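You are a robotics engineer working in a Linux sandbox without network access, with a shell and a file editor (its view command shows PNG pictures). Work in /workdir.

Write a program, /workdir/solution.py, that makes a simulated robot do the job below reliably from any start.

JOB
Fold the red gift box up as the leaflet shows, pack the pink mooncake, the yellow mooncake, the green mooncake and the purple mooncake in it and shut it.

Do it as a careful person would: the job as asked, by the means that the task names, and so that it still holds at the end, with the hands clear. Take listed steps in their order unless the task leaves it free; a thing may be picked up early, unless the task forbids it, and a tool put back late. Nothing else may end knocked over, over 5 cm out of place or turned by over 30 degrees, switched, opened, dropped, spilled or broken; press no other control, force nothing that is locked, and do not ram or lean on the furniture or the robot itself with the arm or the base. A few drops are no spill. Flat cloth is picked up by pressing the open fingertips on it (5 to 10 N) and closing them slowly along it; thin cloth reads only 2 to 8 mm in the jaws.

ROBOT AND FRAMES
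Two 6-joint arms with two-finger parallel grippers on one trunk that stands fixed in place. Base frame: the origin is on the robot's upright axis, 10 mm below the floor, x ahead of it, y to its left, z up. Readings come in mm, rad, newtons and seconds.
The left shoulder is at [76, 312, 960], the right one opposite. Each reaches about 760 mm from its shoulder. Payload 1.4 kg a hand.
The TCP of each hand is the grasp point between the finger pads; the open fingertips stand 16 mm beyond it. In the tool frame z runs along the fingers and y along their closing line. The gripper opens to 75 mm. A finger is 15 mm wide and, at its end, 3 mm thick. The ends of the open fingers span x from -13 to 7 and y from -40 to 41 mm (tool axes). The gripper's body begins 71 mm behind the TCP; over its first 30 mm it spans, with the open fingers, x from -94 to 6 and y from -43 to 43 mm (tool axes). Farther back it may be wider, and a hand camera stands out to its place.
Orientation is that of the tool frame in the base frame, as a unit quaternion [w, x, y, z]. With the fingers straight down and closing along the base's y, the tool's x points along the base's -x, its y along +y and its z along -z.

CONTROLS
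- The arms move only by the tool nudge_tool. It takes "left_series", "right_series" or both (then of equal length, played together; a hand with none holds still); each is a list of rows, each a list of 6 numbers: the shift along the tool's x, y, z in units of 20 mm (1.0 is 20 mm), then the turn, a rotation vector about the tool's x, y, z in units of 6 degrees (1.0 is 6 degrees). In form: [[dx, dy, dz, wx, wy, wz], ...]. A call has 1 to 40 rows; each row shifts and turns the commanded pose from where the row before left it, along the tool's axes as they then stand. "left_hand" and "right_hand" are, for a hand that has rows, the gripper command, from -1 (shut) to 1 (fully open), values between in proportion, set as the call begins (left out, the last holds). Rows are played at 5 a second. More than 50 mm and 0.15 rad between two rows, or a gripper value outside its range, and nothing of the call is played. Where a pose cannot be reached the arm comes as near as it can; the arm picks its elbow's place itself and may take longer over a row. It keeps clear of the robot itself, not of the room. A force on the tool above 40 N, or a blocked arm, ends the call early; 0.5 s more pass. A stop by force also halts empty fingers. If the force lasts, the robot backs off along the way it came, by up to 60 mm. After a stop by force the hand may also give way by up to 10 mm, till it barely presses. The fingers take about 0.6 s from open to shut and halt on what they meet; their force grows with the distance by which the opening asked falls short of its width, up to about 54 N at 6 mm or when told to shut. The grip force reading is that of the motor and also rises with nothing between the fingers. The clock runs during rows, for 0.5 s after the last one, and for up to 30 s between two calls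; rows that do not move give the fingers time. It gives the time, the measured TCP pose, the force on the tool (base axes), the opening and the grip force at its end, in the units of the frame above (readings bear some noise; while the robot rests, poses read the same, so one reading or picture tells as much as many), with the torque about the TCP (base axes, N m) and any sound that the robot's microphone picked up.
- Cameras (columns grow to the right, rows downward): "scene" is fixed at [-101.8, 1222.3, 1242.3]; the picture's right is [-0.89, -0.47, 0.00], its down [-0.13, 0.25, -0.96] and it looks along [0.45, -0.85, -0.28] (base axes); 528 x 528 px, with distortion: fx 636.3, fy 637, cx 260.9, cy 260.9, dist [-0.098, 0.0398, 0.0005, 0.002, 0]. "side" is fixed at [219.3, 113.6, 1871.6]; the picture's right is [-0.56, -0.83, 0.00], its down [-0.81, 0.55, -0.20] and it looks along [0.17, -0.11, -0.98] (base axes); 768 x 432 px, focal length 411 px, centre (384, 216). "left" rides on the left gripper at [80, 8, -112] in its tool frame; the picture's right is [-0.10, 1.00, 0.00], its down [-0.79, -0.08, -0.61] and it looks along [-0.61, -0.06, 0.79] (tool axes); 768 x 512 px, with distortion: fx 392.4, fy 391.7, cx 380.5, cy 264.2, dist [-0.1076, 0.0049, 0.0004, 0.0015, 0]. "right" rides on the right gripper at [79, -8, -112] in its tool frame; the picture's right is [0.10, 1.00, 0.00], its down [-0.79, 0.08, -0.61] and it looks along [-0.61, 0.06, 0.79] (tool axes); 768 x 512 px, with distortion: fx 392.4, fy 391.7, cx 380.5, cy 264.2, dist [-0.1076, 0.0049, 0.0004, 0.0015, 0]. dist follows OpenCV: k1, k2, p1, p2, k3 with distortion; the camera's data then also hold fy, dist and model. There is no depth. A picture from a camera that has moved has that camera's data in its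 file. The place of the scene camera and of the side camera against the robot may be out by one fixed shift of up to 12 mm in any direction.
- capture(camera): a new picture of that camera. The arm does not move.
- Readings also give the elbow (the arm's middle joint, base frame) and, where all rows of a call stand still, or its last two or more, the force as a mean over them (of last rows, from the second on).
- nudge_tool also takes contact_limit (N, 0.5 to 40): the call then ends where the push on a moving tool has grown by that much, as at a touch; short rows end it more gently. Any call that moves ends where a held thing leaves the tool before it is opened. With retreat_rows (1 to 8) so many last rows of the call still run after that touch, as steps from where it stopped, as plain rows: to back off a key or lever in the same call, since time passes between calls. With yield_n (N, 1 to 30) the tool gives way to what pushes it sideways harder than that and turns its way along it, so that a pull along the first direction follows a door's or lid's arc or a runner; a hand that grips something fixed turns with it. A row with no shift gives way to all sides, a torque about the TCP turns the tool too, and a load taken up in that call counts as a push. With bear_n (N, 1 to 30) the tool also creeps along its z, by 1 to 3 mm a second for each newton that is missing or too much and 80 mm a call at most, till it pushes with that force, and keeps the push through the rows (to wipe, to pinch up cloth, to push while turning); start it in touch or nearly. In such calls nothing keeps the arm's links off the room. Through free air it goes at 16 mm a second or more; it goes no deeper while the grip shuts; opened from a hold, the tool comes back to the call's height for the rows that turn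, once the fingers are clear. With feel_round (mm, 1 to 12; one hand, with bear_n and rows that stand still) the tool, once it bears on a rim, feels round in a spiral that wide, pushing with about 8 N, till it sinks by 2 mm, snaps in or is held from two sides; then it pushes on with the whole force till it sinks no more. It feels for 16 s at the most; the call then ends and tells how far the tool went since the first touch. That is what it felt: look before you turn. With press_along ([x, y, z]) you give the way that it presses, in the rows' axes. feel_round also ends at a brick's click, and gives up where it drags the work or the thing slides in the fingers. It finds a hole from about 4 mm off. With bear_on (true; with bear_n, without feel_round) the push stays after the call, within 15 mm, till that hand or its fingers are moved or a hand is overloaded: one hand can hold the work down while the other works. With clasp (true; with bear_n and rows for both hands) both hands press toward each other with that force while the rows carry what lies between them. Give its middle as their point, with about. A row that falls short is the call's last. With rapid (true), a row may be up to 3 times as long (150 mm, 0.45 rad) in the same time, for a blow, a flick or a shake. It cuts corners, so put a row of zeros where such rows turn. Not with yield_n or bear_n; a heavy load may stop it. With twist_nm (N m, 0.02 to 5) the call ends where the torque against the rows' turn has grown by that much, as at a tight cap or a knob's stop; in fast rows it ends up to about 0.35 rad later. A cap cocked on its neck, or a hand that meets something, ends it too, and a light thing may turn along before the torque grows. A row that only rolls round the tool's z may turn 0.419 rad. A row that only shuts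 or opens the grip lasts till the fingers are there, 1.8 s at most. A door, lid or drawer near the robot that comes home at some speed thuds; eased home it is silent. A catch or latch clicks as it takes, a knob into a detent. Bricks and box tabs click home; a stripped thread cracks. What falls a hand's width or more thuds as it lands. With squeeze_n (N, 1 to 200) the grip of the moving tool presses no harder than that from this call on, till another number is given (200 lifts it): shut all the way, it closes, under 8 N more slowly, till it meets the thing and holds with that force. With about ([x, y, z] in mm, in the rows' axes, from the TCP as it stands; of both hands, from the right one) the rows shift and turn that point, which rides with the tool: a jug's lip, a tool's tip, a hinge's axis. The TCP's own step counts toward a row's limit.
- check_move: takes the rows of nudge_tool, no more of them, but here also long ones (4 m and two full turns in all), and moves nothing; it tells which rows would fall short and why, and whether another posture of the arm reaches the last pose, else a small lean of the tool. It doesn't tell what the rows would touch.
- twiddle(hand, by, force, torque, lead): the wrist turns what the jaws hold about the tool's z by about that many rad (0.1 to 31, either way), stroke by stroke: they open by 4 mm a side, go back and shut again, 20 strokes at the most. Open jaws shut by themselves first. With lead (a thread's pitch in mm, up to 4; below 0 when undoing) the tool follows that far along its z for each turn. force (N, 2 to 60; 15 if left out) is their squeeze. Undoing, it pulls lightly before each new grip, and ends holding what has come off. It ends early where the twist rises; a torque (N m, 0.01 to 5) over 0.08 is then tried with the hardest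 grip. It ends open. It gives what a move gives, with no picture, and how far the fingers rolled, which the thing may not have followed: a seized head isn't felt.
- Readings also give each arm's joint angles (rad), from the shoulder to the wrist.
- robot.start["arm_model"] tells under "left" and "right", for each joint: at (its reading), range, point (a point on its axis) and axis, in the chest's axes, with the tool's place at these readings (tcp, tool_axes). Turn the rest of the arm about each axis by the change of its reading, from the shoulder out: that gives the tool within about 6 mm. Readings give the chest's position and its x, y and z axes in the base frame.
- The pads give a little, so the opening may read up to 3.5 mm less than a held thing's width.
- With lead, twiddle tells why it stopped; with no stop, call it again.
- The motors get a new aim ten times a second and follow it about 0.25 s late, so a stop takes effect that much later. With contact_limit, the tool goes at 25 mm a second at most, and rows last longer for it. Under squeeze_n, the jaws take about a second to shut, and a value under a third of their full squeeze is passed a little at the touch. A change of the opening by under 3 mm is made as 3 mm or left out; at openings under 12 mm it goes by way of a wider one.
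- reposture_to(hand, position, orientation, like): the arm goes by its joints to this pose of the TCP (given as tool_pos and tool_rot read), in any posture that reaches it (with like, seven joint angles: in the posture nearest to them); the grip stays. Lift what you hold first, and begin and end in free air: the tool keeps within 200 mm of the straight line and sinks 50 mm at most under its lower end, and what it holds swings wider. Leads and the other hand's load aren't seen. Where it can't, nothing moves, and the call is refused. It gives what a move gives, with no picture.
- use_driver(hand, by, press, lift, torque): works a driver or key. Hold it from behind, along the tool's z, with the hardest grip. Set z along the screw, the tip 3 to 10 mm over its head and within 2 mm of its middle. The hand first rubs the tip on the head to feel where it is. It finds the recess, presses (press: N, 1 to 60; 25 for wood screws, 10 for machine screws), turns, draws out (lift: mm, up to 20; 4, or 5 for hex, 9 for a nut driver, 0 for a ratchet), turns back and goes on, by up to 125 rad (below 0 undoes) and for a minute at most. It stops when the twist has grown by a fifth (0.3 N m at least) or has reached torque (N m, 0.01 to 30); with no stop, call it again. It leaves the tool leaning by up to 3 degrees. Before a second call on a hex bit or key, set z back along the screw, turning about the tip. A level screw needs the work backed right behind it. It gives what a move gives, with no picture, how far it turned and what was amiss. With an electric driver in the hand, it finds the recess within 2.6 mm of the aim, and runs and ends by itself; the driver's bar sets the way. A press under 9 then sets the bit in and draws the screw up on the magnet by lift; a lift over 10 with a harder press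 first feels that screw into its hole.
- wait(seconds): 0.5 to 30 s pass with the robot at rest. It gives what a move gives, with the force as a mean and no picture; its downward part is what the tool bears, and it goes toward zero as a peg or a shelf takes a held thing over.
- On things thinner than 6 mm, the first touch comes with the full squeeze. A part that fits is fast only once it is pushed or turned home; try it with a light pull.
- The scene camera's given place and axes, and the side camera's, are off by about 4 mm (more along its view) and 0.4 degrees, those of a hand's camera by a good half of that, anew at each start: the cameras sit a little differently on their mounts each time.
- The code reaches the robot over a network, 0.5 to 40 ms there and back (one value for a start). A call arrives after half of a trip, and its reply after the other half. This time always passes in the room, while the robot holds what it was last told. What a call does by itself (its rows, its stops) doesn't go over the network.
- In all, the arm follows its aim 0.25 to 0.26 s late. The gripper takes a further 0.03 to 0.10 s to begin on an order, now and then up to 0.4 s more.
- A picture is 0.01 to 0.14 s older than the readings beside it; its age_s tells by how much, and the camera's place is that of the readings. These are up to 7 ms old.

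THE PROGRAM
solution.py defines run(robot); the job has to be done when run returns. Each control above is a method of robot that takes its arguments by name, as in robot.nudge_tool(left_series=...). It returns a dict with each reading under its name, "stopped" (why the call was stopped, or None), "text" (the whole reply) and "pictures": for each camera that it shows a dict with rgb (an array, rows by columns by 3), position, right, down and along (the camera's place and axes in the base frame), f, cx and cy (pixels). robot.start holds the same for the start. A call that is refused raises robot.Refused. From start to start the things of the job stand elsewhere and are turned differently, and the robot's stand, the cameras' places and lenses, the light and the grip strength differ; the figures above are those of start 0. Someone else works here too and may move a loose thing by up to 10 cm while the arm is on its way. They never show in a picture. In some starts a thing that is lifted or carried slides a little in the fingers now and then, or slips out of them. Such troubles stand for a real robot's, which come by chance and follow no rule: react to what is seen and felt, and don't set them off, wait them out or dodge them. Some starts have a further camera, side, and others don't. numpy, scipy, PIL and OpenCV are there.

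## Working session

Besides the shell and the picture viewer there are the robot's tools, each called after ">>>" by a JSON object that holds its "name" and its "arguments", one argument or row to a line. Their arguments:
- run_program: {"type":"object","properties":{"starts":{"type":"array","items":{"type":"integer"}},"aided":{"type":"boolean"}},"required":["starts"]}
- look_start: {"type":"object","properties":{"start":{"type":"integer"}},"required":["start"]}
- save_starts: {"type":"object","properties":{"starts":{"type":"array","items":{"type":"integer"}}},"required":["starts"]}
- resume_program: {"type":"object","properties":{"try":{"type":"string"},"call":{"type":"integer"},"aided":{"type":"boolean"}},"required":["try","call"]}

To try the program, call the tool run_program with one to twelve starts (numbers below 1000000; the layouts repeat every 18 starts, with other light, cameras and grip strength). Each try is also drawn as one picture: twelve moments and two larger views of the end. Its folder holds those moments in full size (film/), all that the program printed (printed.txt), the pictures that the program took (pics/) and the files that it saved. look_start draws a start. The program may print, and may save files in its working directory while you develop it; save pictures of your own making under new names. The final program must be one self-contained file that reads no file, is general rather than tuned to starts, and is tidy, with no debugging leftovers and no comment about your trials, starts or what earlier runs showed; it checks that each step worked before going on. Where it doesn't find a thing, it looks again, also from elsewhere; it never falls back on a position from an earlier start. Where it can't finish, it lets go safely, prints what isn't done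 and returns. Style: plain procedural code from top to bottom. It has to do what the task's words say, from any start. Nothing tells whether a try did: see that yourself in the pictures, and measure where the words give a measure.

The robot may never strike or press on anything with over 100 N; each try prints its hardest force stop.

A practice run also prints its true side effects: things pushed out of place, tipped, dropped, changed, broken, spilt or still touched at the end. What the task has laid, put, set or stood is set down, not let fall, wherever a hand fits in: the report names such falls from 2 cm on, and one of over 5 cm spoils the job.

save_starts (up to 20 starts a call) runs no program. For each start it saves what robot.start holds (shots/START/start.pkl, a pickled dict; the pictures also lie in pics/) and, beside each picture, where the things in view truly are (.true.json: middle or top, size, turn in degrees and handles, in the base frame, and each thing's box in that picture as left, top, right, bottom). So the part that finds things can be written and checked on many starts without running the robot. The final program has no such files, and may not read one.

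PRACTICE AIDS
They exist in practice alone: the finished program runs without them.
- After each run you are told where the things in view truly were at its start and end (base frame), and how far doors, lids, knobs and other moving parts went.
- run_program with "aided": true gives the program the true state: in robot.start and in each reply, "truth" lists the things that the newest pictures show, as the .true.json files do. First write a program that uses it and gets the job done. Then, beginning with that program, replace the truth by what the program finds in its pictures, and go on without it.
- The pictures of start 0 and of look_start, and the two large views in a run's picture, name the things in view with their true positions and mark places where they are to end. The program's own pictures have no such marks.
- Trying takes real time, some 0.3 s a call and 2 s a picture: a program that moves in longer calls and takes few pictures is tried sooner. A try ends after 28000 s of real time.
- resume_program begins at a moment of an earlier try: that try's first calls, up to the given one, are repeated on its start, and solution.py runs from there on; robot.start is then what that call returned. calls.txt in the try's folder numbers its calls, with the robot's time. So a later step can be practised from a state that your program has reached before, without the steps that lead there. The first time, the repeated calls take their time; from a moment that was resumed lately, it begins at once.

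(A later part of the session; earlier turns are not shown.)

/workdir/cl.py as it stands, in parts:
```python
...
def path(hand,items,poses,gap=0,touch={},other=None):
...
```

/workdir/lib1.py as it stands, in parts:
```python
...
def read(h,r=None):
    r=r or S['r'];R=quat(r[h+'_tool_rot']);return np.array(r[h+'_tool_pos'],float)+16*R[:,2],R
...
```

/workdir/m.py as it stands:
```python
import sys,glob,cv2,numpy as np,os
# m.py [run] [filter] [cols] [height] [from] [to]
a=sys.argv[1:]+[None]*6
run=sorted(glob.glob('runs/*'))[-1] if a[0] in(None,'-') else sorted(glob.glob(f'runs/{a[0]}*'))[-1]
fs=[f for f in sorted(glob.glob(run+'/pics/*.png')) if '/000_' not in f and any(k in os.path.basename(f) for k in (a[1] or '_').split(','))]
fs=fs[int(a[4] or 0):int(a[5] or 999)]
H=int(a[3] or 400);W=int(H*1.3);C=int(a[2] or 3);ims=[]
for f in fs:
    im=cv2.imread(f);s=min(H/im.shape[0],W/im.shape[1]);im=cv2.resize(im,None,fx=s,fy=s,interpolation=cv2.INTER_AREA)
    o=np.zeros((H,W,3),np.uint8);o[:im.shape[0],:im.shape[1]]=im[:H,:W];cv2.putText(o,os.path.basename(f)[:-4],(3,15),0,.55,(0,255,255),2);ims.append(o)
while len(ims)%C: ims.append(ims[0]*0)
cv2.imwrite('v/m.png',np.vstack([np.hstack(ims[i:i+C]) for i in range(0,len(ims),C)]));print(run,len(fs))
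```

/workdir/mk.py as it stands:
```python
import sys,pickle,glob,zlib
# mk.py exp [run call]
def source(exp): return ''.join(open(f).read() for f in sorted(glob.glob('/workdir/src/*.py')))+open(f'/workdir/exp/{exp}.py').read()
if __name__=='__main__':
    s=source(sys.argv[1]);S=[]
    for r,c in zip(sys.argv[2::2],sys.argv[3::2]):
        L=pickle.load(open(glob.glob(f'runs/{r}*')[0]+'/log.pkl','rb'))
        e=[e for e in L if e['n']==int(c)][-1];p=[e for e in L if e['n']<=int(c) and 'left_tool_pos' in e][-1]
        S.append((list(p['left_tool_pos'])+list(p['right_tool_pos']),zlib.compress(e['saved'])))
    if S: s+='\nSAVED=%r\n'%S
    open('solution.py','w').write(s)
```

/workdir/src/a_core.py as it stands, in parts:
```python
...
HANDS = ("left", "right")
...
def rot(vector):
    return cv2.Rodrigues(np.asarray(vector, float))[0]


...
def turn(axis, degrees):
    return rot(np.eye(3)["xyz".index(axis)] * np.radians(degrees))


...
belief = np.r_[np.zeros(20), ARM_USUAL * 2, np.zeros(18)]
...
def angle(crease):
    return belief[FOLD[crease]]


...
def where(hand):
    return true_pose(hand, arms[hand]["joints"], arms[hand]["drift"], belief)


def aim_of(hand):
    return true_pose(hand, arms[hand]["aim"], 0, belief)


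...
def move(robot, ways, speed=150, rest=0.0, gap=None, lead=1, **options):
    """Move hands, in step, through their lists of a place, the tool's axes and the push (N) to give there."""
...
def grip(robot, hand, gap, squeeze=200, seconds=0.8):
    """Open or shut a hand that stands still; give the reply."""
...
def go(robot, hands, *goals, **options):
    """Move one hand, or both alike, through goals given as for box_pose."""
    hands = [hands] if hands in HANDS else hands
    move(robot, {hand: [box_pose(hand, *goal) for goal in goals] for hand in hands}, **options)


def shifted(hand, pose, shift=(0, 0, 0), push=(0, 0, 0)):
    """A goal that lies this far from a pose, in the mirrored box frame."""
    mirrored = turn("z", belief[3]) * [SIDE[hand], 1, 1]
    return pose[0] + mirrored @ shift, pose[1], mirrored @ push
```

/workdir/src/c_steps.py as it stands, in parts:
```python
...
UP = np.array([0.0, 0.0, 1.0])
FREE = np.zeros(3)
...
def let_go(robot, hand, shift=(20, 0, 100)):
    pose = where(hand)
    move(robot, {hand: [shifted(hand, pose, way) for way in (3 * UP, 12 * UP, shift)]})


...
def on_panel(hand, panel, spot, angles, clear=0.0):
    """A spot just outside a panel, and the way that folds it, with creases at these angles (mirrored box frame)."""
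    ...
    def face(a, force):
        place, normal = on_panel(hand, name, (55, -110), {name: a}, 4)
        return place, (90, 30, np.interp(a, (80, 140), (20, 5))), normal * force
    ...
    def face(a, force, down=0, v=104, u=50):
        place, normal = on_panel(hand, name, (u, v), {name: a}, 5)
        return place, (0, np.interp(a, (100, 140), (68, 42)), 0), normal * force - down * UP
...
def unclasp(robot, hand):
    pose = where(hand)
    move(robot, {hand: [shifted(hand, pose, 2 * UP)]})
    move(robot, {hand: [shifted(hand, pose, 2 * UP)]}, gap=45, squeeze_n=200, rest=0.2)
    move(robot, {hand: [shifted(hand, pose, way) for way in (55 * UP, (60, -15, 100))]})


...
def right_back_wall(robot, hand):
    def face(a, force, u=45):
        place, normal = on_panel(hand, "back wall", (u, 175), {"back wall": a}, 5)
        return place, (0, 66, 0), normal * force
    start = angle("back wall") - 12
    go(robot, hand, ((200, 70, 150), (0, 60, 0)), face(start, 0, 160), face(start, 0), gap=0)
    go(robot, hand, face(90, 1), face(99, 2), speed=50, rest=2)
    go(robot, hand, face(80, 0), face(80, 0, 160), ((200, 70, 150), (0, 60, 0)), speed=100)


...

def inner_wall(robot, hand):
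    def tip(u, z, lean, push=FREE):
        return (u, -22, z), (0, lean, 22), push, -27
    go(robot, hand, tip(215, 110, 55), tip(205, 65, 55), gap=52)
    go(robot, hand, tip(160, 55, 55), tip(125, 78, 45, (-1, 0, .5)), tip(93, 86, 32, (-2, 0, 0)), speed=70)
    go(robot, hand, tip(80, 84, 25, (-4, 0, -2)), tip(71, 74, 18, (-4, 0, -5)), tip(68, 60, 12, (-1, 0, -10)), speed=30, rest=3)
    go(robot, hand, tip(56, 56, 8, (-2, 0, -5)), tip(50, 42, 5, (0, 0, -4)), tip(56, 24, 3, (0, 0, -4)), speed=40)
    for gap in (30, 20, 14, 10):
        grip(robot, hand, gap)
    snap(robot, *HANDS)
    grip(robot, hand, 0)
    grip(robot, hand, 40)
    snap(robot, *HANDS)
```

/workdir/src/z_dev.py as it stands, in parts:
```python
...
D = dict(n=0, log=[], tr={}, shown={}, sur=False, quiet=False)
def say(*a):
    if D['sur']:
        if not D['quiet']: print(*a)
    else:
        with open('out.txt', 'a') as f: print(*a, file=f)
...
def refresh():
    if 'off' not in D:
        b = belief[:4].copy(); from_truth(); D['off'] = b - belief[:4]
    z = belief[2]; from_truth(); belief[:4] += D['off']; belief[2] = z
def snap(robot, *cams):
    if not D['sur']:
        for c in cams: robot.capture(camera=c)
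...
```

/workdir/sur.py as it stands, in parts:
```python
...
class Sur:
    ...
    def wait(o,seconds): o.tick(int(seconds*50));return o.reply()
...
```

>>> {"name": "resume_program", "arguments": {
  "try": "048_start2",
  "call": 195,
  "aided": true
}}

```text
start 2: the program ran to its end; ended at 370 s after 21 calls; force stops 0; side effects: giftbox front is still touched; giftbox right inner is still touched; picture: runs/052_start2/film.png
truly, at the start (base frame, mm): red gift box middle [308.0, 19.0, 747.0], turned -83.0 degrees; pink mooncake middle [507.0, -232.0, 758.0], turned -104.0 degrees; red gift box inside top [312.0, 19.0, 749.0], turned -83.0 degrees; yellow mooncake middle [612.0, -121.0, 758.0], turned -147.0 degrees; green mooncake middle [393.0, 332.0, 758.0], turned -173.0 degrees; purple mooncake middle [520.0, 343.0, 758.0], turned 131.0 degrees; red gift box right wall top middle [326.0, -130.0, 747.0], turned to 0.0 degrees (shut 90.0, open 0.0); red gift box right outer wall middle [322.0, -98.0, 747.0], turned to 0.0 degrees (shut 90.0, open 0.0); red gift box right inner wall middle [330.0, -161.0, 747.0], turned to 0.0 degrees (shut 90.0, open 0.0); red gift box left inner wall middle [285.0, 199.0, 747.0], turned to 0.0 degrees (shut 90.0, open 0.0); red gift box left wall top middle [289.0, 168.0, 747.0], turned to 0.0 degrees (shut 90.0, open 0.0); red gift box right front ear middle [231.0, -105.0, 747.0], turned to -0.0 degrees (shut 90.0, open 0.0); red gift box left back ear middle [385.0, 143.0, 747.0], turned to 0.0 degrees (shut 90.0, open 0.0); red gift box left outer wall middle [293.0, 136.0, 747.0], turned to 0.0 degrees (shut 90.0, open 0.0); red gift box right back ear middle [413.0, -82.0, 747.0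], turned to 0.0 degrees (shut 90.0, open 0.0); red gift box front wall middle [216.0, 7.0, 747.0], turned to 0.0 degrees (shut 90.0, open 0.0)
truly, at the end (base frame, mm): red gift box middle [397.0, 34.0, 747.0], turned -90.0 degrees; pink mooncake middle [515.0, -220.0, 758.0], turned -116.0 degrees; red gift box inside top [401.0, 34.0, 749.0], turned -90.0 degrees; yellow mooncake middle [612.0, -121.0, 758.0], turned -147.0 degrees; green mooncake middle [393.0, 332.0, 758.0], turned -173.0 degrees; purple mooncake middle [520.0, 343.0, 758.0], turned 131.0 degrees; red gift box right front ear middle [363.0, -51.0, 774.0], turned to 89.5 degrees (shut 90.0, open 0.0); red gift box right outer wall middle [398.0, -55.0, 777.0], turned to 88.8 degrees (shut 90.0, open 0.0); red gift box right inner wall middle [398.0, -39.0, 781.0], turned to 94.8 degrees (shut 90.0, open 0.0); red gift box right wall top middle [398.0, -52.0, 807.0], turned to 66.3 degrees (shut 90.0, open 0.0); red gift box front wall middle [334.0, 34.0, 776.0], turned to 91.5 degrees (shut 90.0, open 0.0); red gift box left front ear middle [327.0, 147.0, 775.0], turned to -12.4 degrees (shut 90.0, open 0.0); red gift box right back ear middle [437.0, -51.0, 778.0], turned to 89.4 degrees (shut 90.0, open 0.0); red gift box left outer wall middle [397.0, 152.0, 747.0], turned to 0.1 degrees (shut 90.0, open 0.0); red gift box left wall top middle [396.0, 184.0, 748.0], turned to 0.1 degrees (shut 90.0, open 0.0); red gift box back wall middle [465.0, 35.0, 776.0], turned to 83.5 degrees (shut 90.0, open 0.0)
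truly, parts that move: red gift box right wall top turns from 90 (shut) to 0 (open) degrees: 0 at the start, 0 to 77.9 on the way, 66.3 at the end; red gift box right outer wall turns from 90 (shut) to 0 (open) degrees: 0 at the start, 0 to 90.4 on the way, 88.8 at the end; red gift box right inner wall turns from 90 (shut) to 0 (open) degrees: 0 at the start, 0 to 110.4 on the way, 94.8 at the end; red gift box left inner wall turns from 90 (shut) to 0 (open) degrees: 0 at the start, 0 to 0 on the way, 0 at the end; red gift box left wall top turns from 90 (shut) to 0 (open) degrees: 0 at the start, 0 to 0.1 on the way, 0.1 at the end; red gift box right front ear turns from 90 (shut) to 0 (open) degrees: -0 at the start, -0 to 89.9 on the way, 89.5 at the end; red gift box left back ear turns from 90 (shut) to 0 (open) degrees: 0 at the start, -16.8 to 0 on the way, -16.8 at the end; red gift box left outer wall turns from 90 (shut) to 0 (open) degrees: 0 at the start, 0 to 0.1 on the way, 0.1 at the end
```

```bash
cd /workdir && ./o - "[0-9)]  $" | cut -c1-150 | tail -n +3; python3 m.py - "" 2 400
```

```text
199 move r(144 -22 59)e(-5 1 5)F(1 -1 -2)g51.6/0 RBE=85 ROW=72 
200 move r(116 -22 72)e(-8 1 5)F(1 0 -1)g51.6/0 RBE=90 RIW=6 ROW=90 RWT=7 
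201 move r(105 -22 73)e(-9 0 3)F(5 -1 2)g51.6/0 RIW=13 RWT=22 
202 move r(97 -22 66)e(-12 0 1)F(3 -1 3)g51.8/0 RBE=94 RWT=49 
203 move r(95 -22 54)e(-10 -2 -2)F(1 -1 8)g52.0/1 BW=82 RIW=16 ROW=88 RWT=78 
206 move r(83 -22 23)e(0 -4 -5)F(-2 1 3)g52.0/0 RBE=91 RIW=77 RWT=72 
207 grip r (30,) (79 -25 16) g30.0/0 RIW=84 
208 grip r (20,) (82 -25 15) g20.2/1 BW=83 RIW=93 
209 grip r (14,) (85 -25 15) g12.8/13 RIW=104 
210 grip r (10,) (86 -25 14) g10.2/5 RIW=109 ROW=90 RWT=69 stopped in row 2 (right hand): the held thing left the tool; the commanded pose is now the 
214 grip r (40,) (86 -25 14) g39.8/0 RBE=89 RIW=95 RWT=66 
END t=0 BW=84 FW=92 GM=393,332,758/-173 L=5 LBE=-17 LFE=-12 LLW=16 PM=515,-220,758/-116 PM=520,343,758/131 RBE=89 RFE=90 RGB=397,34,747/-90 RIW=95 ROW
runs/052_start2 4
```

```bash
cd /workdir && python3 - <<'E'
s=open('src/c_steps.py').read()
s=s.replace("tip(80, 84, 25, (-4, 0, -2)), tip(71, 74, 18, (-4, 0, -5)), tip(68, 60, 12, (-1, 0, -10)), speed=30, rest=3)","tip(82, 80, 25, (-5, 0, -2)), tip(74, 70, 18, (-4, 0, -7)), tip(73, 60, 12, (-1, 0, -12)), tip(73, 54, 12, (-1, 0, -14)), speed=30, rest=3)")
s=s.replace("tip(93, 86, 32, (-2, 0, 0))","tip(93, 80, 32, (-2, 0, 0))").replace("tip(125, 78, 45","tip(125, 72, 45")
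s=s.replace("tip(56, 56, 8, (-2, 0, -5)), tip(50, 42, 5, (0, 0, -4)), tip(56, 24, 3, (0, 0, -4))","tip(60, 48, 8, (-2, 0, -7)), tip(56, 38, 5, (0, 0, -6)), tip(59, 26, 3, (0, 0, -4))")
open('src/c_steps.py','w').write(s)
E
python3 mk.py h2 048 195
```

```text
(no output)
```

>>> {"name": "resume_program", "arguments": {
  "try": "048_start2",
  "call": 195,
  "aided": true
}}

```text
start 2: the program ran to its end; ended at 371 s after 22 calls; force stops 0; side effects: giftbox front is still touched; giftbox right inner is still touched; picture: runs/053_start2/film.png
truly, at the start (base frame, mm): red gift box middle [308.0, 19.0, 747.0], turned -83.0 degrees; pink mooncake middle [507.0, -232.0, 758.0], turned -104.0 degrees; red gift box inside top [312.0, 19.0, 749.0], turned -83.0 degrees; yellow mooncake middle [612.0, -121.0, 758.0], turned -147.0 degrees; green mooncake middle [393.0, 332.0, 758.0], turned -173.0 degrees; purple mooncake middle [520.0, 343.0, 758.0], turned 131.0 degrees; red gift box right wall top middle [326.0, -130.0, 747.0], turned to 0.0 degrees (shut 90.0, open 0.0); red gift box right outer wall middle [322.0, -98.0, 747.0], turned to 0.0 degrees (shut 90.0, open 0.0); red gift box right inner wall middle [330.0, -161.0, 747.0], turned to 0.0 degrees (shut 90.0, open 0.0); red gift box left inner wall middle [285.0, 199.0, 747.0], turned to 0.0 degrees (shut 90.0, open 0.0); red gift box left wall top middle [289.0, 168.0, 747.0], turned to 0.0 degrees (shut 90.0, open 0.0); red gift box right front ear middle [231.0, -105.0, 747.0], turned to -0.0 degrees (shut 90.0, open 0.0); red gift box left back ear middle [385.0, 143.0, 747.0], turned to 0.0 degrees (shut 90.0, open 0.0); red gift box left outer wall middle [293.0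, 136.0, 747.0], turned to 0.0 degrees (shut 90.0, open 0.0); red gift box right back ear middle [413.0, -82.0, 747.0], turned to 0.0 degrees (shut 90.0, open 0.0); red gift box front wall middle [216.0, 7.0, 747.0], turned to 0.0 degrees (shut 90.0, open 0.0)
truly, at the end (base frame, mm): red gift box middle [399.0, 33.0, 747.0], turned -90.0 degrees; pink mooncake middle [515.0, -220.0, 758.0], turned -116.0 degrees; red gift box inside top [403.0, 33.0, 749.0], turned -90.0 degrees; yellow mooncake middle [612.0, -121.0, 758.0], turned -147.0 degrees; green mooncake middle [393.0, 332.0, 758.0], turned -173.0 degrees; purple mooncake middle [520.0, 343.0, 758.0], turned 131.0 degrees; red gift box right front ear middle [364.0, -52.0, 775.0], turned to 89.5 degrees (shut 90.0, open 0.0); red gift box right outer wall middle [398.0, -56.0, 777.0], turned to 88.6 degrees (shut 90.0, open 0.0); red gift box right inner wall middle [398.0, -39.0, 784.0], turned to 104.3 degrees (shut 90.0, open 0.0); red gift box right wall top middle [398.0, -54.0, 808.0], turned to 51.4 degrees (shut 90.0, open 0.0); red gift box front wall middle [335.0, 33.0, 776.0], turned to 91.6 degrees (shut 90.0, open 0.0); red gift box left front ear middle [330.0, 146.0, 776.0], turned to -12.4 degrees (shut 90.0, open 0.0); red gift box right back ear middle [437.0, -52.0, 778.0], turned to 89.3 degrees (shut 90.0, open 0.0); red gift box left outer wall middle [399.0, 151.0, 748.0], turned to 0.1 degrees (shut 90.0, open 0.0); red gift box left wall top middle [399.0, 183.0, 748.0], turned to 0.1 degrees (shut 90.0, open 0.0); red gift box back wall middle [466.0, 33.0, 776.0], turned to 82.9 degrees (shut 90.0, open 0.0)
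truly, parts that move: red gift box right wall top turns from 90 (shut) to 0 (open) degrees: 0 at the start, 0 to 66 on the way, 51.4 at the end; red gift box right outer wall turns from 90 (shut) to 0 (open) degrees: 0 at the start, 0 to 90.5 on the way, 88.6 at the end; red gift box right inner wall turns from 90 (shut) to 0 (open) degrees: 0 at the start, 0 to 120 on the way, 104.3 at the end; red gift box left inner wall turns from 90 (shut) to 0 (open) degrees: 0 at the start, 0 to 0 on the way, 0 at the end; red gift box left wall top turns from 90 (shut) to 0 (open) degrees: 0 at the start, 0 to 0.1 on the way, 0.1 at the end; red gift box right front ear turns from 90 (shut) to 0 (open) degrees: -0 at the start, -0 to 92.2 on the way, 89.5 at the end; red gift box left back ear turns from 90 (shut) to 0 (open) degrees: 0 at the start, -16.8 to 0 on the way, -16.8 at the end; red gift box left outer wall turns from 90 (shut) to 0 (open) degrees: 0 at the start, 0 to 0.1 on the way, 0.1 at the end
```

```bash
cd /workdir && ./o - "[0-9)]  $" | cut -c1-150 | tail -n +3; python3 m.py - "" 2 400
```

```text
199 move r(144 -22 53)e(-5 0 5)F(1 -1 -2)g51.8/0 RBE=84 ROW=71 
200 move r(116 -22 66)e(-7 0 4)F(2 0 -1)g51.6/0 RBE=90 RIW=6 ROW=90 RWT=7 
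201 move r(107 -22 69)e(-7 0 3)F(5 -1 1)g51.6/0 RIW=12 RWT=22 
202 move r(100 -22 62)e(-12 -1 -1)F(3 0 4)g51.8/0 RBE=95 RWT=56 
203 move r(100 -22 54)e(-11 -3 -3)F(0 -1 8)g52.0/2 RIW=31 RWT=66 
204 move r(100 -22 48)e(-5 -9 -17)F(-2 2 5)g52.0/2 RBE=93 RFE=92 RIW=86 RWT=59 
205 move r(87 -22 44)e(-4 -12 -13)F(1 0 2)g52.0/0 BW=81 RFE=90 RIW=81 RWT=57 
206 move r(83 -22 36)e(0 -12 -11)F(1 -2 2)g52.0/1 RIW=87 
207 move r(86 -22 25)e(-3 -10 -7)F(1 -2 2)g52.0/1 RIW=91 
208 grip r (30,) (80 -30 17) g30.0/1 RBE=91 RIW=97 
209 grip r (20,) (83 -30 16) g18.4/2 RIW=108 RWT=59 stopped in row 3 (right hand): the held thing left the tool; the commanded pose is now the measure
210 grip r (14,) (84 -31 16) g14.4/1 BW=83 RBE=90 RIW=114 
211 grip r (10,) (86 -30 16) g9.6/5 RIW=120 
215 grip r (40,) (84 -30 16) g39.6/1 RIW=104 ROW=89 RWT=51 
END t=0 BW=83 FW=92 GM=393,332,758/-173 L=5 LBE=-17 LFE=-12 LLW=16 PM=515,-220,758/-116 PM=520,343,758/131 RBE=89 RFE=90 RGB=399,33,747/-90 RIW=104 RO
runs/053_start2 4
```

```bash
cd /workdir && python3 - <<'E'
s=open('src/c_steps.py').read()
s=s.replace("go(robot, hand, face(90, 1), face(99, 2), speed=50, rest=2)","go(robot, hand, face(88 + angle('lid') / 2, 0.5), speed=30, rest=1)")
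s=s.replace('''place, normal = on_panel(hand, "back wall", (u, 175), {"back wall": a}, 5)''','''place, normal = on_panel(hand, "back wall", (u, 175), {"back wall": a}, 7)''')
open('src/c_steps.py','w').write(s)
E
cat > exp/h2.py <<'E'
def main(robot):
    h='right';o='left'
    refresh();right_back_wall(robot,h)
    D['split']=('inner_wall',)
    inner_wall(robot,h)
E
python3 mk.py h2 048 195
```

```text
(no output)
```

>>> {"name": "resume_program", "arguments": {
  "try": "048_start2",
  "call": 195,
  "aided": true
}}

```text
start 2: the program ran to its end; ended at 380 s after 25 calls; force stops 0; side effects: giftbox front is still touched; giftbox right inner is still touched; picture: runs/054_start2/film.png
truly, at the start (base frame, mm): red gift box middle [308.0, 19.0, 747.0], turned -83.0 degrees; pink mooncake middle [507.0, -232.0, 758.0], turned -104.0 degrees; red gift box inside top [312.0, 19.0, 749.0], turned -83.0 degrees; yellow mooncake middle [612.0, -121.0, 758.0], turned -147.0 degrees; green mooncake middle [393.0, 332.0, 758.0], turned -173.0 degrees; purple mooncake middle [520.0, 343.0, 758.0], turned 131.0 degrees; red gift box right wall top middle [326.0, -130.0, 747.0], turned to 0.0 degrees (shut 90.0, open 0.0); red gift box right outer wall middle [322.0, -98.0, 747.0], turned to 0.0 degrees (shut 90.0, open 0.0); red gift box right inner wall middle [330.0, -161.0, 747.0], turned to 0.0 degrees (shut 90.0, open 0.0); red gift box left inner wall middle [285.0, 199.0, 747.0], turned to 0.0 degrees (shut 90.0, open 0.0); red gift box left wall top middle [289.0, 168.0, 747.0], turned to 0.0 degrees (shut 90.0, open 0.0); red gift box right front ear middle [231.0, -105.0, 747.0], turned to -0.0 degrees (shut 90.0, open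 0.0); red gift box left back ear middle [385.0, 143.0, 747.0], turned to 0.0 degrees (shut 90.0, open 0.0); red gift box left outer wall middle [293.0, 136.0, 747.0], turned to 0.0 degrees (shut 90.0, open 0.0); red gift box right back ear middle [413.0, -82.0, 747.0], turned to 0.0 degrees (shut 90.0, open 0.0); red gift box front wall middle [216.0, 7.0, 747.0], turned to 0.0 degrees (shut 90.0, open 0.0)
truly, at the end (base frame, mm): red gift box middle [397.0, 34.0, 747.0], turned -90.0 degrees; pink mooncake middle [515.0, -220.0, 758.0], turned -116.0 degrees; red gift box inside top [401.0, 34.0, 749.0], turned -90.0 degrees; yellow mooncake middle [612.0, -121.0, 758.0], turned -147.0 degrees; green mooncake middle [393.0, 332.0, 758.0], turned -173.0 degrees; purple mooncake middle [520.0, 343.0, 758.0], turned 131.0 degrees; red gift box right front ear middle [363.0, -51.0, 774.0], turned to 89.6 degrees (shut 90.0, open 0.0); red gift box right outer wall middle [398.0, -55.0, 777.0], turned to 89.2 degrees (shut 90.0, open 0.0); red gift box right inner wall middle [398.0, -40.0, 782.0], turned to 103.4 degrees (shut 90.0, open 0.0); red gift box right wall top middle [398.0, -52.0, 807.0], turned to 57.6 degrees (shut 90.0, open 0.0); red gift box front wall middle [334.0, 34.0, 776.0], turned to 91.6 degrees (shut 90.0, open 0.0); red gift box left front ear middle [327.0, 146.0, 775.0], turned to -12.4 degrees (shut 90.0, open 0.0); red gift box right back ear middle [435.0, -51.0, 776.0], turned to 89.5 degrees (shut 90.0, open 0.0); red gift box left outer wall middle [397.0, 151.0, 747.0], turned to 0.1 degrees (shut 90.0, open 0.0); red gift box left wall top middle [396.0, 184.0, 748.0], turned to 0.1 degrees (shut 90.0, open 0.0); red gift box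 back wall middle [463.0, 34.0, 777.0], turned to 87.3 degrees (shut 90.0, open 0.0)
truly, parts that move: red gift box right wall top turns from 90 (shut) to 0 (open) degrees: 0 at the start, 0 to 68 on the way, 57.6 at the end; red gift box right outer wall turns from 90 (shut) to 0 (open) degrees: 0 at the start, 0 to 90.4 on the way, 89.2 at the end; red gift box right inner wall turns from 90 (shut) to 0 (open) degrees: 0 at the start, 0 to 117.2 on the way, 103.4 at the end; red gift box left inner wall turns from 90 (shut) to 0 (open) degrees: 0 at the start, 0 to 0 on the way, 0 at the end; red gift box left wall top turns from 90 (shut) to 0 (open) degrees: 0 at the start, 0 to 0.1 on the way, 0.1 at the end; red gift box right front ear turns from 90 (shut) to 0 (open) degrees: -0 at the start, -0 to 89.9 on the way, 89.6 at the end; red gift box left back ear turns from 90 (shut) to 0 (open) degrees: 0 at the start, -16.8 to 0 on the way, -16.8 at the end; red gift box left outer wall turns from 90 (shut) to 0 (open) degrees: 0 at the start, 0 to 0.1 on the way, 0.1 at the end
```

```bash
cd /workdir && ./o - "[0-9)]  $" | cut -c1-150 | tail -n +3; python3 m.py - "" 2 400
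```

```text
197 right_b r(45 70 112)e(0 -1 -6)F(0 4 0) BW=88 RBE=85 ROW=43 
202 move r(144 -22 53)e(-6 0 6)F(1 0 -2)g52.2/0 RBE=88 ROW=72 
203 move r(116 -22 66)e(-7 -1 4)F(3 -1 -1)g52.0/0 RBE=90 RIW=6 ROW=90 RWT=8 
204 move r(107 -22 69)e(-7 0 1)F(6 -2 1)g52.0/0 RIW=12 RWT=24 
205 move r(100 -22 62)e(-10 -2 -3)F(3 0 4)g52.2/0 RWT=61 
206 move r(100 -22 54)e(-9 -4 -3)F(0 0 10)g52.4/1 RIW=30 RWT=66 
207 move r(100 -22 48)e(3 -18 -25)F(-2 3 3)g52.6/2 RIW=99 RWT=68 
208 move r(87 -22 44)e(-1 -19 -15)F(1 -2 2)g52.2/0 RIW=81 ROW=88 RWT=61 
209 move r(83 -22 36)e(4 -17 -13)F(2 -2 2)g52.2/0 RIW=89 
210 move r(86 -22 25)e(1 -14 -10)F(2 -2 2)g52.2/0 RIW=93 
211 grip r (30,) (84 -34 14) g30.4/1 RIW=101 
212 grip r (20,) (84 -33 14) g20.4/1 RIW=105 
213 grip r (14,) (86 -33 14) g13.8/2 RIW=112 
214 grip r (10,) (87 -33 14) g9.6/3 RIW=117 ROW=90 
218 grip r (40,) (88 -32 14) g39.8/0 RIW=103 RWT=58 
END t=0 BW=87 FW=92 GM=393,332,758/-173 L=6 LBE=-17 LFE=-12 LLW=16 PM=515,-220,758/-116 PM=520,343,758/131 RBE=90 RFE=90 RGB=397,34,747/-90 RIW=103 RO
runs/054_start2 4
```

```bash
cd /workdir && cat > exp/h2.py <<'E'
def main(robot):
    h='right';o='left'
    refresh()
    p,R=aim_of(o);ax=turn('z',belief[3]);T=rot(ax[:,0]*np.radians(6));c=belief[:3]+ax@[0,-64,1]
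    move(robot,{o:[(c+T@(p-c),T@R,-10*UP)]},rest=.4)
    D['split']=('inner_wall',)
    inner_wall(robot,h)
E
python3 mk.py h2 054 198
```

```text
(no output)
```

>>> {"name": "resume_program", "arguments": {
  "try": "054_start2",
  "call": 198,
  "aided": true
}}

```text
start 2: the program ran to its end; ended at 381 s after 23 calls; force stops 0; side effects: giftbox front is still touched; giftbox right inner is still touched; picture: runs/055_start2/film.png
truly, at the start (base frame, mm): red gift box middle [308.0, 19.0, 747.0], turned -83.0 degrees; pink mooncake middle [507.0, -232.0, 758.0], turned -104.0 degrees; red gift box inside top [312.0, 19.0, 749.0], turned -83.0 degrees; yellow mooncake middle [612.0, -121.0, 758.0], turned -147.0 degrees; green mooncake middle [393.0, 332.0, 758.0], turned -173.0 degrees; purple mooncake middle [520.0, 343.0, 758.0], turned 131.0 degrees; red gift box right wall top middle [326.0, -130.0, 747.0], turned to 0.0 degrees (shut 90.0, open 0.0); red gift box right outer wall middle [322.0, -98.0, 747.0], turned to 0.0 degrees (shut 90.0, open 0.0); red gift box right inner wall middle [330.0, -161.0, 747.0], turned to 0.0 degrees (shut 90.0, open 0.0); red gift box left inner wall middle [285.0, 199.0, 747.0], turned to 0.0 degrees (shut 90.0, open 0.0); red gift box left wall top middle [289.0, 168.0, 747.0], turned to 0.0 degrees (shut 90.0, open 0.0); red gift box right front ear middle [231.0, -105.0, 747.0], turned to -0.0 degrees (shut 90.0, open 0.0); red gift box left back ear middle [385.0, 143.0, 747.0], turned to 0.0 degrees (shut 90.0, open 0.0); red gift box left outer wall middle [293.0, 136.0, 747.0], turned to 0.0 degrees (shut 90.0, open 0.0); red gift box right back ear middle [413.0, -82.0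, 747.0], turned to 0.0 degrees (shut 90.0, open 0.0); red gift box front wall middle [216.0, 7.0, 747.0], turned to 0.0 degrees (shut 90.0, open 0.0)
truly, at the end (base frame, mm): red gift box middle [397.0, 32.0, 747.0], turned -90.0 degrees; pink mooncake middle [515.0, -220.0, 758.0], turned -116.0 degrees; red gift box inside top [401.0, 32.0, 749.0], turned -90.0 degrees; yellow mooncake middle [612.0, -121.0, 758.0], turned -147.0 degrees; green mooncake middle [393.0, 332.0, 758.0], turned -173.0 degrees; purple mooncake middle [520.0, 343.0, 758.0], turned 131.0 degrees; red gift box right front ear middle [361.0, -53.0, 777.0], turned to 89.4 degrees (shut 90.0, open 0.0); red gift box right outer wall middle [398.0, -57.0, 777.0], turned to 88.3 degrees (shut 90.0, open 0.0); red gift box right inner wall middle [398.0, -38.0, 781.0], turned to 66.7 degrees (shut 90.0, open 0.0); red gift box right wall top middle [398.0, -54.0, 806.0], turned to 87.2 degrees (shut 90.0, open 0.0); red gift box front wall middle [332.0, 32.0, 776.0], turned to 86.6 degrees (shut 90.0, open 0.0); red gift box left front ear middle [325.0, 145.0, 775.0], turned to -12.4 degrees (shut 90.0, open 0.0); red gift box right back ear middle [434.0, -53.0, 776.0], turned to 89.4 degrees (shut 90.0, open 0.0); red gift box left outer wall middle [397.0, 149.0, 747.0], turned to 0.1 degrees (shut 90.0, open 0.0); red gift box left wall top middle [397.0, 182.0, 748.0], turned to 0.1 degrees (shut 90.0, open 0.0); red gift box back wall middle [463.0, 32.0, 777.0], turned to 87.3 degrees (shut 90.0, open 0.0)
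truly, parts that move: red gift box right wall top turns from 90 (shut) to 0 (open) degrees: 0 at the start, 0 to 98.3 on the way, 87.2 at the end; red gift box right outer wall turns from 90 (shut) to 0 (open) degrees: 0 at the start, 0 to 90.5 on the way, 88.3 at the end; red gift box right inner wall turns from 90 (shut) to 0 (open) degrees: 0 at the start, 0 to 75.8 on the way, 66.7 at the end; red gift box left inner wall turns from 90 (shut) to 0 (open) degrees: 0 at the start, 0 to 0 on the way, 0 at the end; red gift box left wall top turns from 90 (shut) to 0 (open) degrees: 0 at the start, 0 to 0.1 on the way, 0.1 at the end; red gift box right front ear turns from 90 (shut) to 0 (open) degrees: -0 at the start, -0 to 90.1 on the way, 89.4 at the end; red gift box left back ear turns from 90 (shut) to 0 (open) degrees: 0 at the start, -16.8 to 0 on the way, -16.8 at the end; red gift box left outer wall turns from 90 (shut) to 0 (open) degrees: 0 at the start, 0 to 0.1 on the way, 0.1 at the end
```

```bash
cd /workdir && ./o - "[0-9)]  $" | cut -c1-150 | tail -n +2; python3 m.py - "" 2 400
```

```text
199 main l(31 -51 27)e(13 -18 -4)F(4 0 14)g2.4/27 BW=88 FW=87 GM=393,332,758/-173 L=6 LBE=-17 LFE=-12 LLW=16 PM=515,-220,758/-116 PM=520,343,758/131 R
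203 move r(144 -22 53)e(-6 0 4)F(1 -1 -2)g52.2/0 RBE=88 RFE=88 ROW=71 
204 move r(116 -22 66)e(-7 1 4)F(2 0 -1)g52.2/0 RBE=90 RFE=90 RIW=6 ROW=90 RWT=8 
205 move r(107 -22 69)e(-8 1 2)F(5 -2 2)g52.0/0 RIW=12 RWT=24 
206 move r(100 -22 62)e(-11 -1 -2)F(2 0 3)g52.2/1 RWT=59 
207 move r(100 -22 54)e(-6 -3 -9)F(-1 1 7)g52.4/1 RIW=16 ROW=86 RWT=94 
208 move r(100 -22 48)e(1 -13 -21)F(-2 2 4)g52.6/2 RIW=57 ROW=89 RWT=98 
209 move r(87 -22 44)e(-2 -15 -13)F(1 -1 1)g52.2/0 RGB=397,32,747/-90 RIW=43 RWT=92 
210 move r(83 -22 36)e(4 -15 -12)F(0 -1 2)g52.2/0 RIW=48 RWT=98 
211 move r(86 -22 25)e(0 -13 -8)F(1 -1 2)g52.2/0 RIW=51 
212 grip r (30,) (82 -32 17) g30.4/1 RIW=56 
213 grip r (20,) (84 -31 16) g22.2/22 RIW=67 RWT=94 
214 grip r (14,) (84 -31 16) g20.8/45 RIW=72 RWT=91 
215 grip r (10,) (84 -31 16) g20.4/44 RIW=74 
218 grip r (0,) (84 -31 16) g20.2/42 RIW=76 RWT=88 
219 grip r (40,) (85 -31 17) g40.2/1 RIW=67 
END t=0 BW=87 FW=87 GM=393,332,758/-173 L=6 LBE=-17 LFE=-12 LLW=16 PM=515,-220,758/-116 PM=520,343,758/131 RBE=89 RFE=89 RGB=397,32,747/-90 RIW=67 ROW
runs/055_start2 4
```

```bash
cd /workdir
cat > t.py <<'E'
from cl import *
poses=[(412,20,-90),(412,-20,-90)]
oth=(((45,-64,26),(90,36,0)),3)
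ang=dict(FW=88,BW=88,L=5,RLW=0,RFE=90,RBE=90,ROW=90,RWT=60,RIW=118)
for x in (397,412,440):
  poses=[(x,20,-90),(x,-20,-90)]
  path('right',[(((85,v,z),(0,0,r)),ang) for v,z,r in ((0,20,35),(10,8,40),(20,8,45),(25,8,50),(30,8,55))],poses,gap=11,touch=dict(ROW=30,RIW=30,RWT=30,RFE=30,RBE=30,F=30),other=oth)
E
python3 t.py; python3 - <<'E'
import cv2
im=cv2.imread('/workdir/runs/052_start2/film/'+sorted(__import__('os').listdir('/workdir/runs/052_start2/film'))[-1]);print(im.shape)
E
python3 m.py 052 "" 2 400
```

```text
[85  0 20] [ 0  0 35] 12 body~RWT m0.81
[85 10  8] [ 0  0 40] 1 body~RIW m0.76
[85 20  8] [ 0  0 45] -2 body~RWT m0.72
[85 25  8] [ 0  0 50] -5 body~RWT m0.67
[85 30  8] [ 0  0 55] -9 body~RWT m0.63
[85  0 20] [ 0  0 35] 12 body~RWT m0.87
[85 10  8] [ 0  0 40] 1 body~RIW m0.81
[85 20  8] [ 0  0 45] -2 body~RWT m0.77
[85 25  8] [ 0  0 50] -5 body~RWT m0.72
[85 30  8] [ 0  0 55] -9 body~RWT m0.68
[85  0 20] [ 0  0 35] 12 body~RWT m0.97
[85 10  8] [ 0  0 40] 1 body~RIW m0.92
[85 20  8] [ 0  0 45] -2 body~RWT m0.88
[85 25  8] [ 0  0 50] -5 body~RWT m0.82
[85 30  8] [ 0  0 55] -9 body~RWT m0.78
(400, 640, 3)
runs/052_start2 4
```

View /workdir/v/m.png

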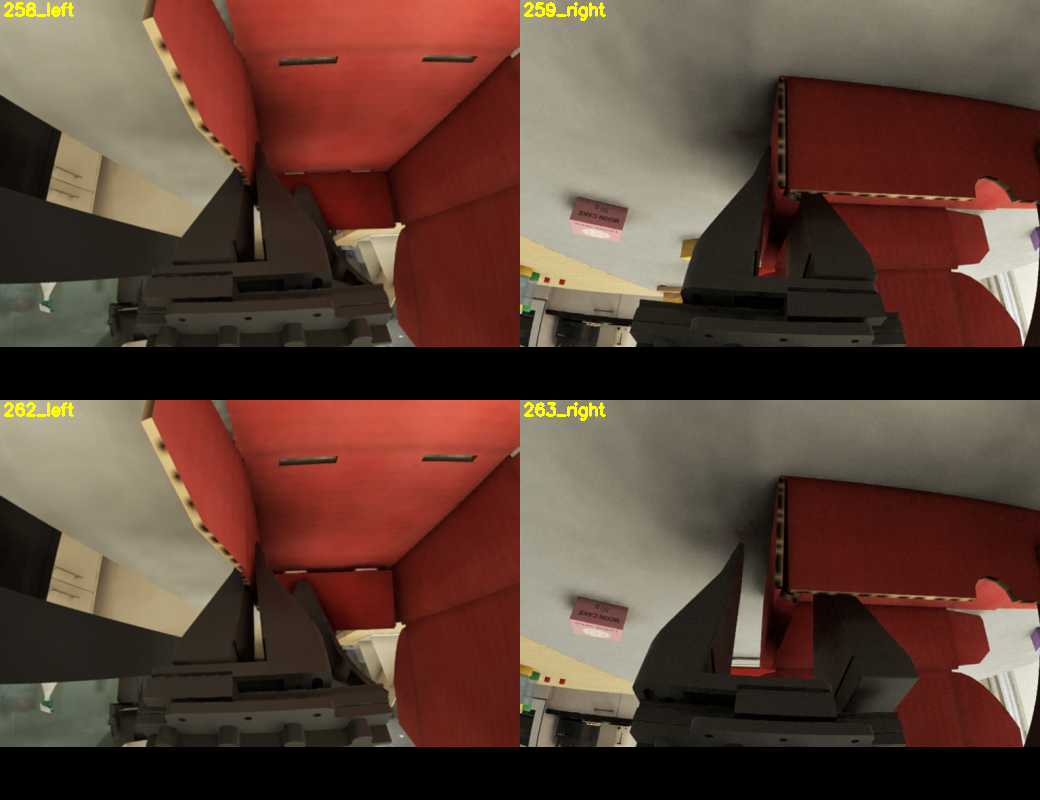

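```bash
cd /workdir && python3 - <<'E'
s=open('src/c_steps.py').read()
i=s.index('def inner_wall(')
s=s[:i]+'''def inner_wall(robot, hand):
    def tip(u, z, lean, push=FREE):
        return (u, 5, z), (0, lean, 32), push, -27
    go(robot, hand, tip(215, 110, 55), tip(205, 65, 55), gap=52)
    go(robot, hand, tip(160, 55, 55), tip(125, 80, 45, (-1, 0, .5)), tip(93, 90, 32, (-2, 0, 0)), speed=70)
    go(robot, hand, tip(76, 88, 22, (-3.5, 0, -1.5)), tip(60, 78, 14, (-2, 0, -3.5)), tip(54, 61, 8, (0, 0, -5)), speed=40)
    go(robot, hand, tip(54, 42, 5, (0, 0, -4)), tip(60, 26, 3, (0, 0, -3)), speed=40)
    go(robot, hand, ((84, 5, 26), (0, 0, 32)))
    for gap in (24, 14, 10.7):
        grip(robot, hand, gap)
    for goal in [((84.5, 20, 16), (0, 0, 45)), ((84.5, 24, 14), (0, 0, 50))] + [((84.5, 24, 12), (0, 0, 50), -f * UP) for f in (5, 10, 15, 20, 25, 30)]:
        try: go(robot, hand, goal, speed=40, rest=.2)
        except Unfinished as e: say(e)
    snap(robot, *HANDS)
    try: move(robot, {hand: [shifted(hand, where(hand), 3 * UP)]})
    except Unfinished as e: say(e)
    grip(robot, hand, 40)
    snap(robot, *HANDS)
'''
open('src/c_steps.py','w').write(s)
E
cat > exp/h2.py <<'E'
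def main(robot):
    h='right';o='left'
    refresh()
    D['split']=('inner_wall',)
    inner_wall(robot,h)
E
python3 mk.py h2 054 198
```

```text
(no output)
```

>>> {"name": "resume_program", "arguments": {
  "try": "054_start2",
  "call": 198,
  "aided": true
}}

```text
start 2: the program ran to its end; ended at 383 s after 28 calls; force stops 0; side effects: giftbox front is still touched; giftbox right roll is still touched; picture: runs/056_start2/film.png
truly, at the start (base frame, mm): red gift box middle [308.0, 19.0, 747.0], turned -83.0 degrees; pink mooncake middle [507.0, -232.0, 758.0], turned -104.0 degrees; red gift box inside top [312.0, 19.0, 749.0], turned -83.0 degrees; yellow mooncake middle [612.0, -121.0, 758.0], turned -147.0 degrees; green mooncake middle [393.0, 332.0, 758.0], turned -173.0 degrees; purple mooncake middle [520.0, 343.0, 758.0], turned 131.0 degrees; red gift box right wall top middle [326.0, -130.0, 747.0], turned to 0.0 degrees (shut 90.0, open 0.0); red gift box right outer wall middle [322.0, -98.0, 747.0], turned to 0.0 degrees (shut 90.0, open 0.0); red gift box right inner wall middle [330.0, -161.0, 747.0], turned to 0.0 degrees (shut 90.0, open 0.0); red gift box left inner wall middle [285.0, 199.0, 747.0], turned to 0.0 degrees (shut 90.0, open 0.0); red gift box left wall top middle [289.0, 168.0, 747.0], turned to 0.0 degrees (shut 90.0, open 0.0); red gift box right front ear middle [231.0, -105.0, 747.0], turned to -0.0 degrees (shut 90.0, open 0.0); red gift box left back ear middle [385.0, 143.0, 747.0], turned to 0.0 degrees (shut 90.0, open 0.0); red gift box left outer wall middle [293.0, 136.0, 747.0], turned to 0.0 degrees (shut 90.0, open 0.0); red gift box right back ear middle [413.0, -82.0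, 747.0], turned to 0.0 degrees (shut 90.0, open 0.0); red gift box front wall middle [216.0, 7.0, 747.0], turned to 0.0 degrees (shut 90.0, open 0.0)
truly, at the end (base frame, mm): red gift box middle [397.0, 34.0, 747.0], turned -89.0 degrees; pink mooncake middle [515.0, -220.0, 758.0], turned -116.0 degrees; red gift box inside top [401.0, 34.0, 749.0], turned -89.0 degrees; yellow mooncake middle [612.0, -121.0, 758.0], turned -147.0 degrees; green mooncake middle [393.0, 332.0, 758.0], turned -173.0 degrees; purple mooncake middle [520.0, 343.0, 758.0], turned 131.0 degrees; red gift box right inner wall middle [398.0, -47.0, 779.0], turned to 108.9 degrees (shut 90.0, open 0.0); red gift box right outer wall middle [398.0, -54.0, 777.0], turned to 89.8 degrees (shut 90.0, open 0.0); red gift box right wall top middle [398.0, -51.0, 807.0], turned to 69.9 degrees (shut 90.0, open 0.0); red gift box right back ear middle [435.0, -50.0, 776.0], turned to 89.6 degrees (shut 90.0, open 0.0); red gift box right front ear middle [363.0, -51.0, 774.0], turned to 89.6 degrees (shut 90.0, open 0.0); red gift box front wall middle [334.0, 34.0, 776.0], turned to 91.5 degrees (shut 90.0, open 0.0); red gift box left front ear middle [327.0, 146.0, 775.0], turned to -12.4 degrees (shut 90.0, open 0.0); red gift box back wall middle [463.0, 35.0, 777.0], turned to 87.3 degrees (shut 90.0, open 0.0); red gift box left outer wall middle [396.0, 152.0, 747.0], turned to 0.1 degrees (shut 90.0, open 0.0); red gift box right lid wing middle [461.0, -64.0, 869.0], turned to 0.2 degrees (shut 90.0, open 0.0)
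truly, parts that move: red gift box right wall top turns from 90 (shut) to 0 (open) degrees: 0 at the start, 0 to 70.7 on the way, 69.9 at the end; red gift box right outer wall turns from 90 (shut) to 0 (open) degrees: 0 at the start, 0 to 90.4 on the way, 89.8 at the end; red gift box right inner wall turns from 90 (shut) to 0 (open) degrees: 0 at the start, 0 to 114.4 on the way, 108.9 at the end; red gift box left inner wall turns from 90 (shut) to 0 (open) degrees: 0 at the start, 0 to 0 on the way, 0 at the end; red gift box left wall top turns from 90 (shut) to 0 (open) degrees: 0 at the start, 0 to 0.1 on the way, 0.1 at the end; red gift box right front ear turns from 90 (shut) to 0 (open) degrees: -0 at the start, -0 to 89.9 on the way, 89.6 at the end; red gift box left back ear turns from 90 (shut) to 0 (open) degrees: 0 at the start, -16.8 to 0 on the way, -16.8 at the end; red gift box left outer wall turns from 90 (shut) to 0 (open) degrees: 0 at the start, 0 to 0.1 on the way, 0.1 at the end
```

```bash
cd /workdir && ./o - "[0-9)]  $" | cut -c1-150 | tail -n +3; python3 m.py - "" 2 400
```

```text
202 move r(144 5 61)e(-5 1 6)F(2 0 -1)g52.2/0 RBE=88 ROW=73 
203 move r(116 5 76)e(-10 1 6)F(1 0 -1)g52.2/0 RBE=90 RIW=6 ROW=90 RWT=8 
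204 move r(101 5 78)e(-10 0 4)F(4 -1 1)g52.0/0 RIW=13 RWT=25 
205 move r(86 5 71)e(-7 -1 -1)F(3 -1 2)g52.2/0 RWT=52 
206 move r(81 5 57)e(-5 -1 -3)F(1 -1 3)g52.2/1 RIW=29 RWT=66 
207 move r(81 5 40)e(-7 -2 -2)F(0 -2 3)g52.4/1 RIW=54 
208 move r(87 5 25)e(-7 -2 0)F(-1 0 4)g52.2/1 RIW=73 
209 inner_w r(84 5 26)e(-10 1 2)F(2 -2 2)g52.2/0 RIW=68 
210 grip r (24,) (80 7 29) g22.4/3 RIW=90 
211 grip r (14,) (84 7 29) g12.8/2 RIW=106 
212 grip r (10.7,) (85 7 29) g10.4/3 RIW=111 
213 inner_w r(85 20 16)e(2 -6 -3)F(1 -1 4)g10.0/2 RIW=114 
216 inner_w r(85 24 12)e(1 -9 -4)F(1 -2 18)g10.0/1 RIW=112 
217 inner_w r(85 24 12)e(0 -11 -6)F(1 -2 21)g10.0/2 RWT=68 
218 inner_w r(85 24 12)e(4 -15 -12)F(0 1 25)g10.0/1 RIW=110 
219 inner_w r(85 24 12)e(3 -16 -14)F(1 2 28)g10.0/2 RWT=70 
223 inner_w r(87 6 -1)e(-2 12 11)F(3 0 13)g10.4/4 RIW=108 
END t=0 BW=87 FW=92 GM=393,332,758/-173 L=6 LBE=-17 LFE=-12 LLW=16 PM=515,-220,758/-116 PM=520,343,758/131 RBE=90 RFE=90 RGB=397,34,747/-89 RIW=109 RO
runs/056_start2 4
```

```bash
cd /workdir && grep -n "grip" runs/056*/out.txt | tail -1; cat > exp/h2.py <<'E'
def main(robot):
    h='right';o='left'
    refresh()
    go(robot,h,((86,10,12),(0,0,48)),rest=1)
    go(robot,h,((86,0,80),(0,0,35)),rest=1)
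    unclasp(robot,o)
    go(robot,h,((85,-10,75),(0,0,25)),gap=0,rest=.6)
    go(robot,h,((85,-10,60),(0,0,25)),speed=30)
    p=where(h)
    for f in (8,14,20,26,32): move(robot,{h:[shifted(h,p,push=-f*UP)]},lead=0,rest=.2)
    let_go(robot,h,(0,-10,40));robot.wait(seconds=5)
    snap(robot,*HANDS)
E
python3 mk.py h2 056 224
```

```text
24:224 grip r (40,) (76 15 10) g40.4/0  
```

>>> {"name": "resume_program", "arguments": {
  "try": "056_start2",
  "call": 224,
  "aided": true
}}

```text
start 2: the program ran to its end; ended at 405 s after 16 calls; force stops 0; side effects: none; picture: runs/057_start2/film.png
truly, at the start (base frame, mm): red gift box middle [308.0, 19.0, 747.0], turned -83.0 degrees; pink mooncake middle [507.0, -232.0, 758.0], turned -104.0 degrees; red gift box inside top [312.0, 19.0, 749.0], turned -83.0 degrees; yellow mooncake middle [612.0, -121.0, 758.0], turned -147.0 degrees; green mooncake middle [393.0, 332.0, 758.0], turned -173.0 degrees; purple mooncake middle [520.0, 343.0, 758.0], turned 131.0 degrees; red gift box right wall top middle [326.0, -130.0, 747.0], turned to 0.0 degrees (shut 90.0, open 0.0); red gift box right outer wall middle [322.0, -98.0, 747.0], turned to 0.0 degrees (shut 90.0, open 0.0); red gift box right inner wall middle [330.0, -161.0, 747.0], turned to 0.0 degrees (shut 90.0, open 0.0); red gift box left inner wall middle [285.0, 199.0, 747.0], turned to 0.0 degrees (shut 90.0, open 0.0); red gift box left wall top middle [289.0, 168.0, 747.0], turned to 0.0 degrees (shut 90.0, open 0.0); red gift box right front ear middle [231.0, -105.0, 747.0], turned to -0.0 degrees (shut 90.0, open 0.0); red gift box left back ear middle [385.0, 143.0, 747.0], turned to 0.0 degrees (shut 90.0, open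 0.0); red gift box left outer wall middle [293.0, 136.0, 747.0], turned to 0.0 degrees (shut 90.0, open 0.0); red gift box right back ear middle [413.0, -82.0, 747.0], turned to 0.0 degrees (shut 90.0, open 0.0); red gift box front wall middle [216.0, 7.0, 747.0], turned to 0.0 degrees (shut 90.0, open 0.0)
truly, at the end (base frame, mm): red gift box middle [391.0, 33.0, 747.0], turned -93.0 degrees; pink mooncake middle [515.0, -220.0, 758.0], turned -116.0 degrees; red gift box inside top [395.0, 33.0, 749.0], turned -93.0 degrees; yellow mooncake middle [612.0, -121.0, 758.0], turned -147.0 degrees; green mooncake middle [393.0, 332.0, 758.0], turned -173.0 degrees; purple mooncake middle [520.0, 343.0, 758.0], turned 131.0 degrees; red gift box right inner wall middle [386.0, -67.0, 810.0], turned to 65.5 degrees (shut 90.0, open 0.0); red gift box right wall top middle [385.0, -93.0, 795.0], turned to 40.2 degrees (shut 90.0, open 0.0); red gift box right front ear middle [350.0, -52.0, 776.0], turned to 84.9 degrees (shut 90.0, open 0.0); red gift box right outer wall middle [386.0, -74.0, 770.0], turned to 49.4 degrees (shut 90.0, open 0.0); red gift box right lid wing middle [449.0, -68.0, 869.0], turned to 0.2 degrees (shut 90.0, open 0.0); red gift box right back ear middle [424.0, -56.0, 777.0], turned to 84.5 degrees (shut 90.0, open 0.0); red gift box left front ear middle [324.0, 149.0, 775.0], turned to -12.4 degrees (shut 90.0, open 0.0); red gift box front wall middle [325.0, 36.0, 776.0], turned to 87.3 degrees (shut 90.0, open 0.0); red gift box lid middle [454.0, 30.0, 868.0], turned to 6.0 degrees (shut 90.0, open 0.0); red gift box left lid wing middle [452.0, 128.0, 869.0], turned to 16.0 degrees (shut 90.0, open 0.0)
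truly, parts that move: red gift box right wall top turns from 90 (shut) to 0 (open) degrees: 0 at the start, 0 to 70.7 on the way, 40.2 at the end; red gift box right outer wall turns from 90 (shut) to 0 (open) degrees: 0 at the start, 0 to 90.4 on the way, 49.4 at the end; red gift box right inner wall turns from 90 (shut) to 0 (open) degrees: 0 at the start, 0 to 114.4 on the way, 65.5 at the end; red gift box left inner wall turns from 90 (shut) to 0 (open) degrees: 0 at the start, 0 to 0 on the way, 0 at the end; red gift box left wall top turns from 90 (shut) to 0 (open) degrees: 0 at the start, 0 to 0.1 on the way, 0.1 at the end; red gift box right front ear turns from 90 (shut) to 0 (open) degrees: -0 at the start, -0 to 89.9 on the way, 84.9 at the end; red gift box left back ear turns from 90 (shut) to 0 (open) degrees: 0 at the start, -16.8 to 0 on the way, -16.8 at the end; red gift box left outer wall turns from 90 (shut) to 0 (open) degrees: 0 at the start, 0 to 0.1 on the way, 0.1 at the end
```

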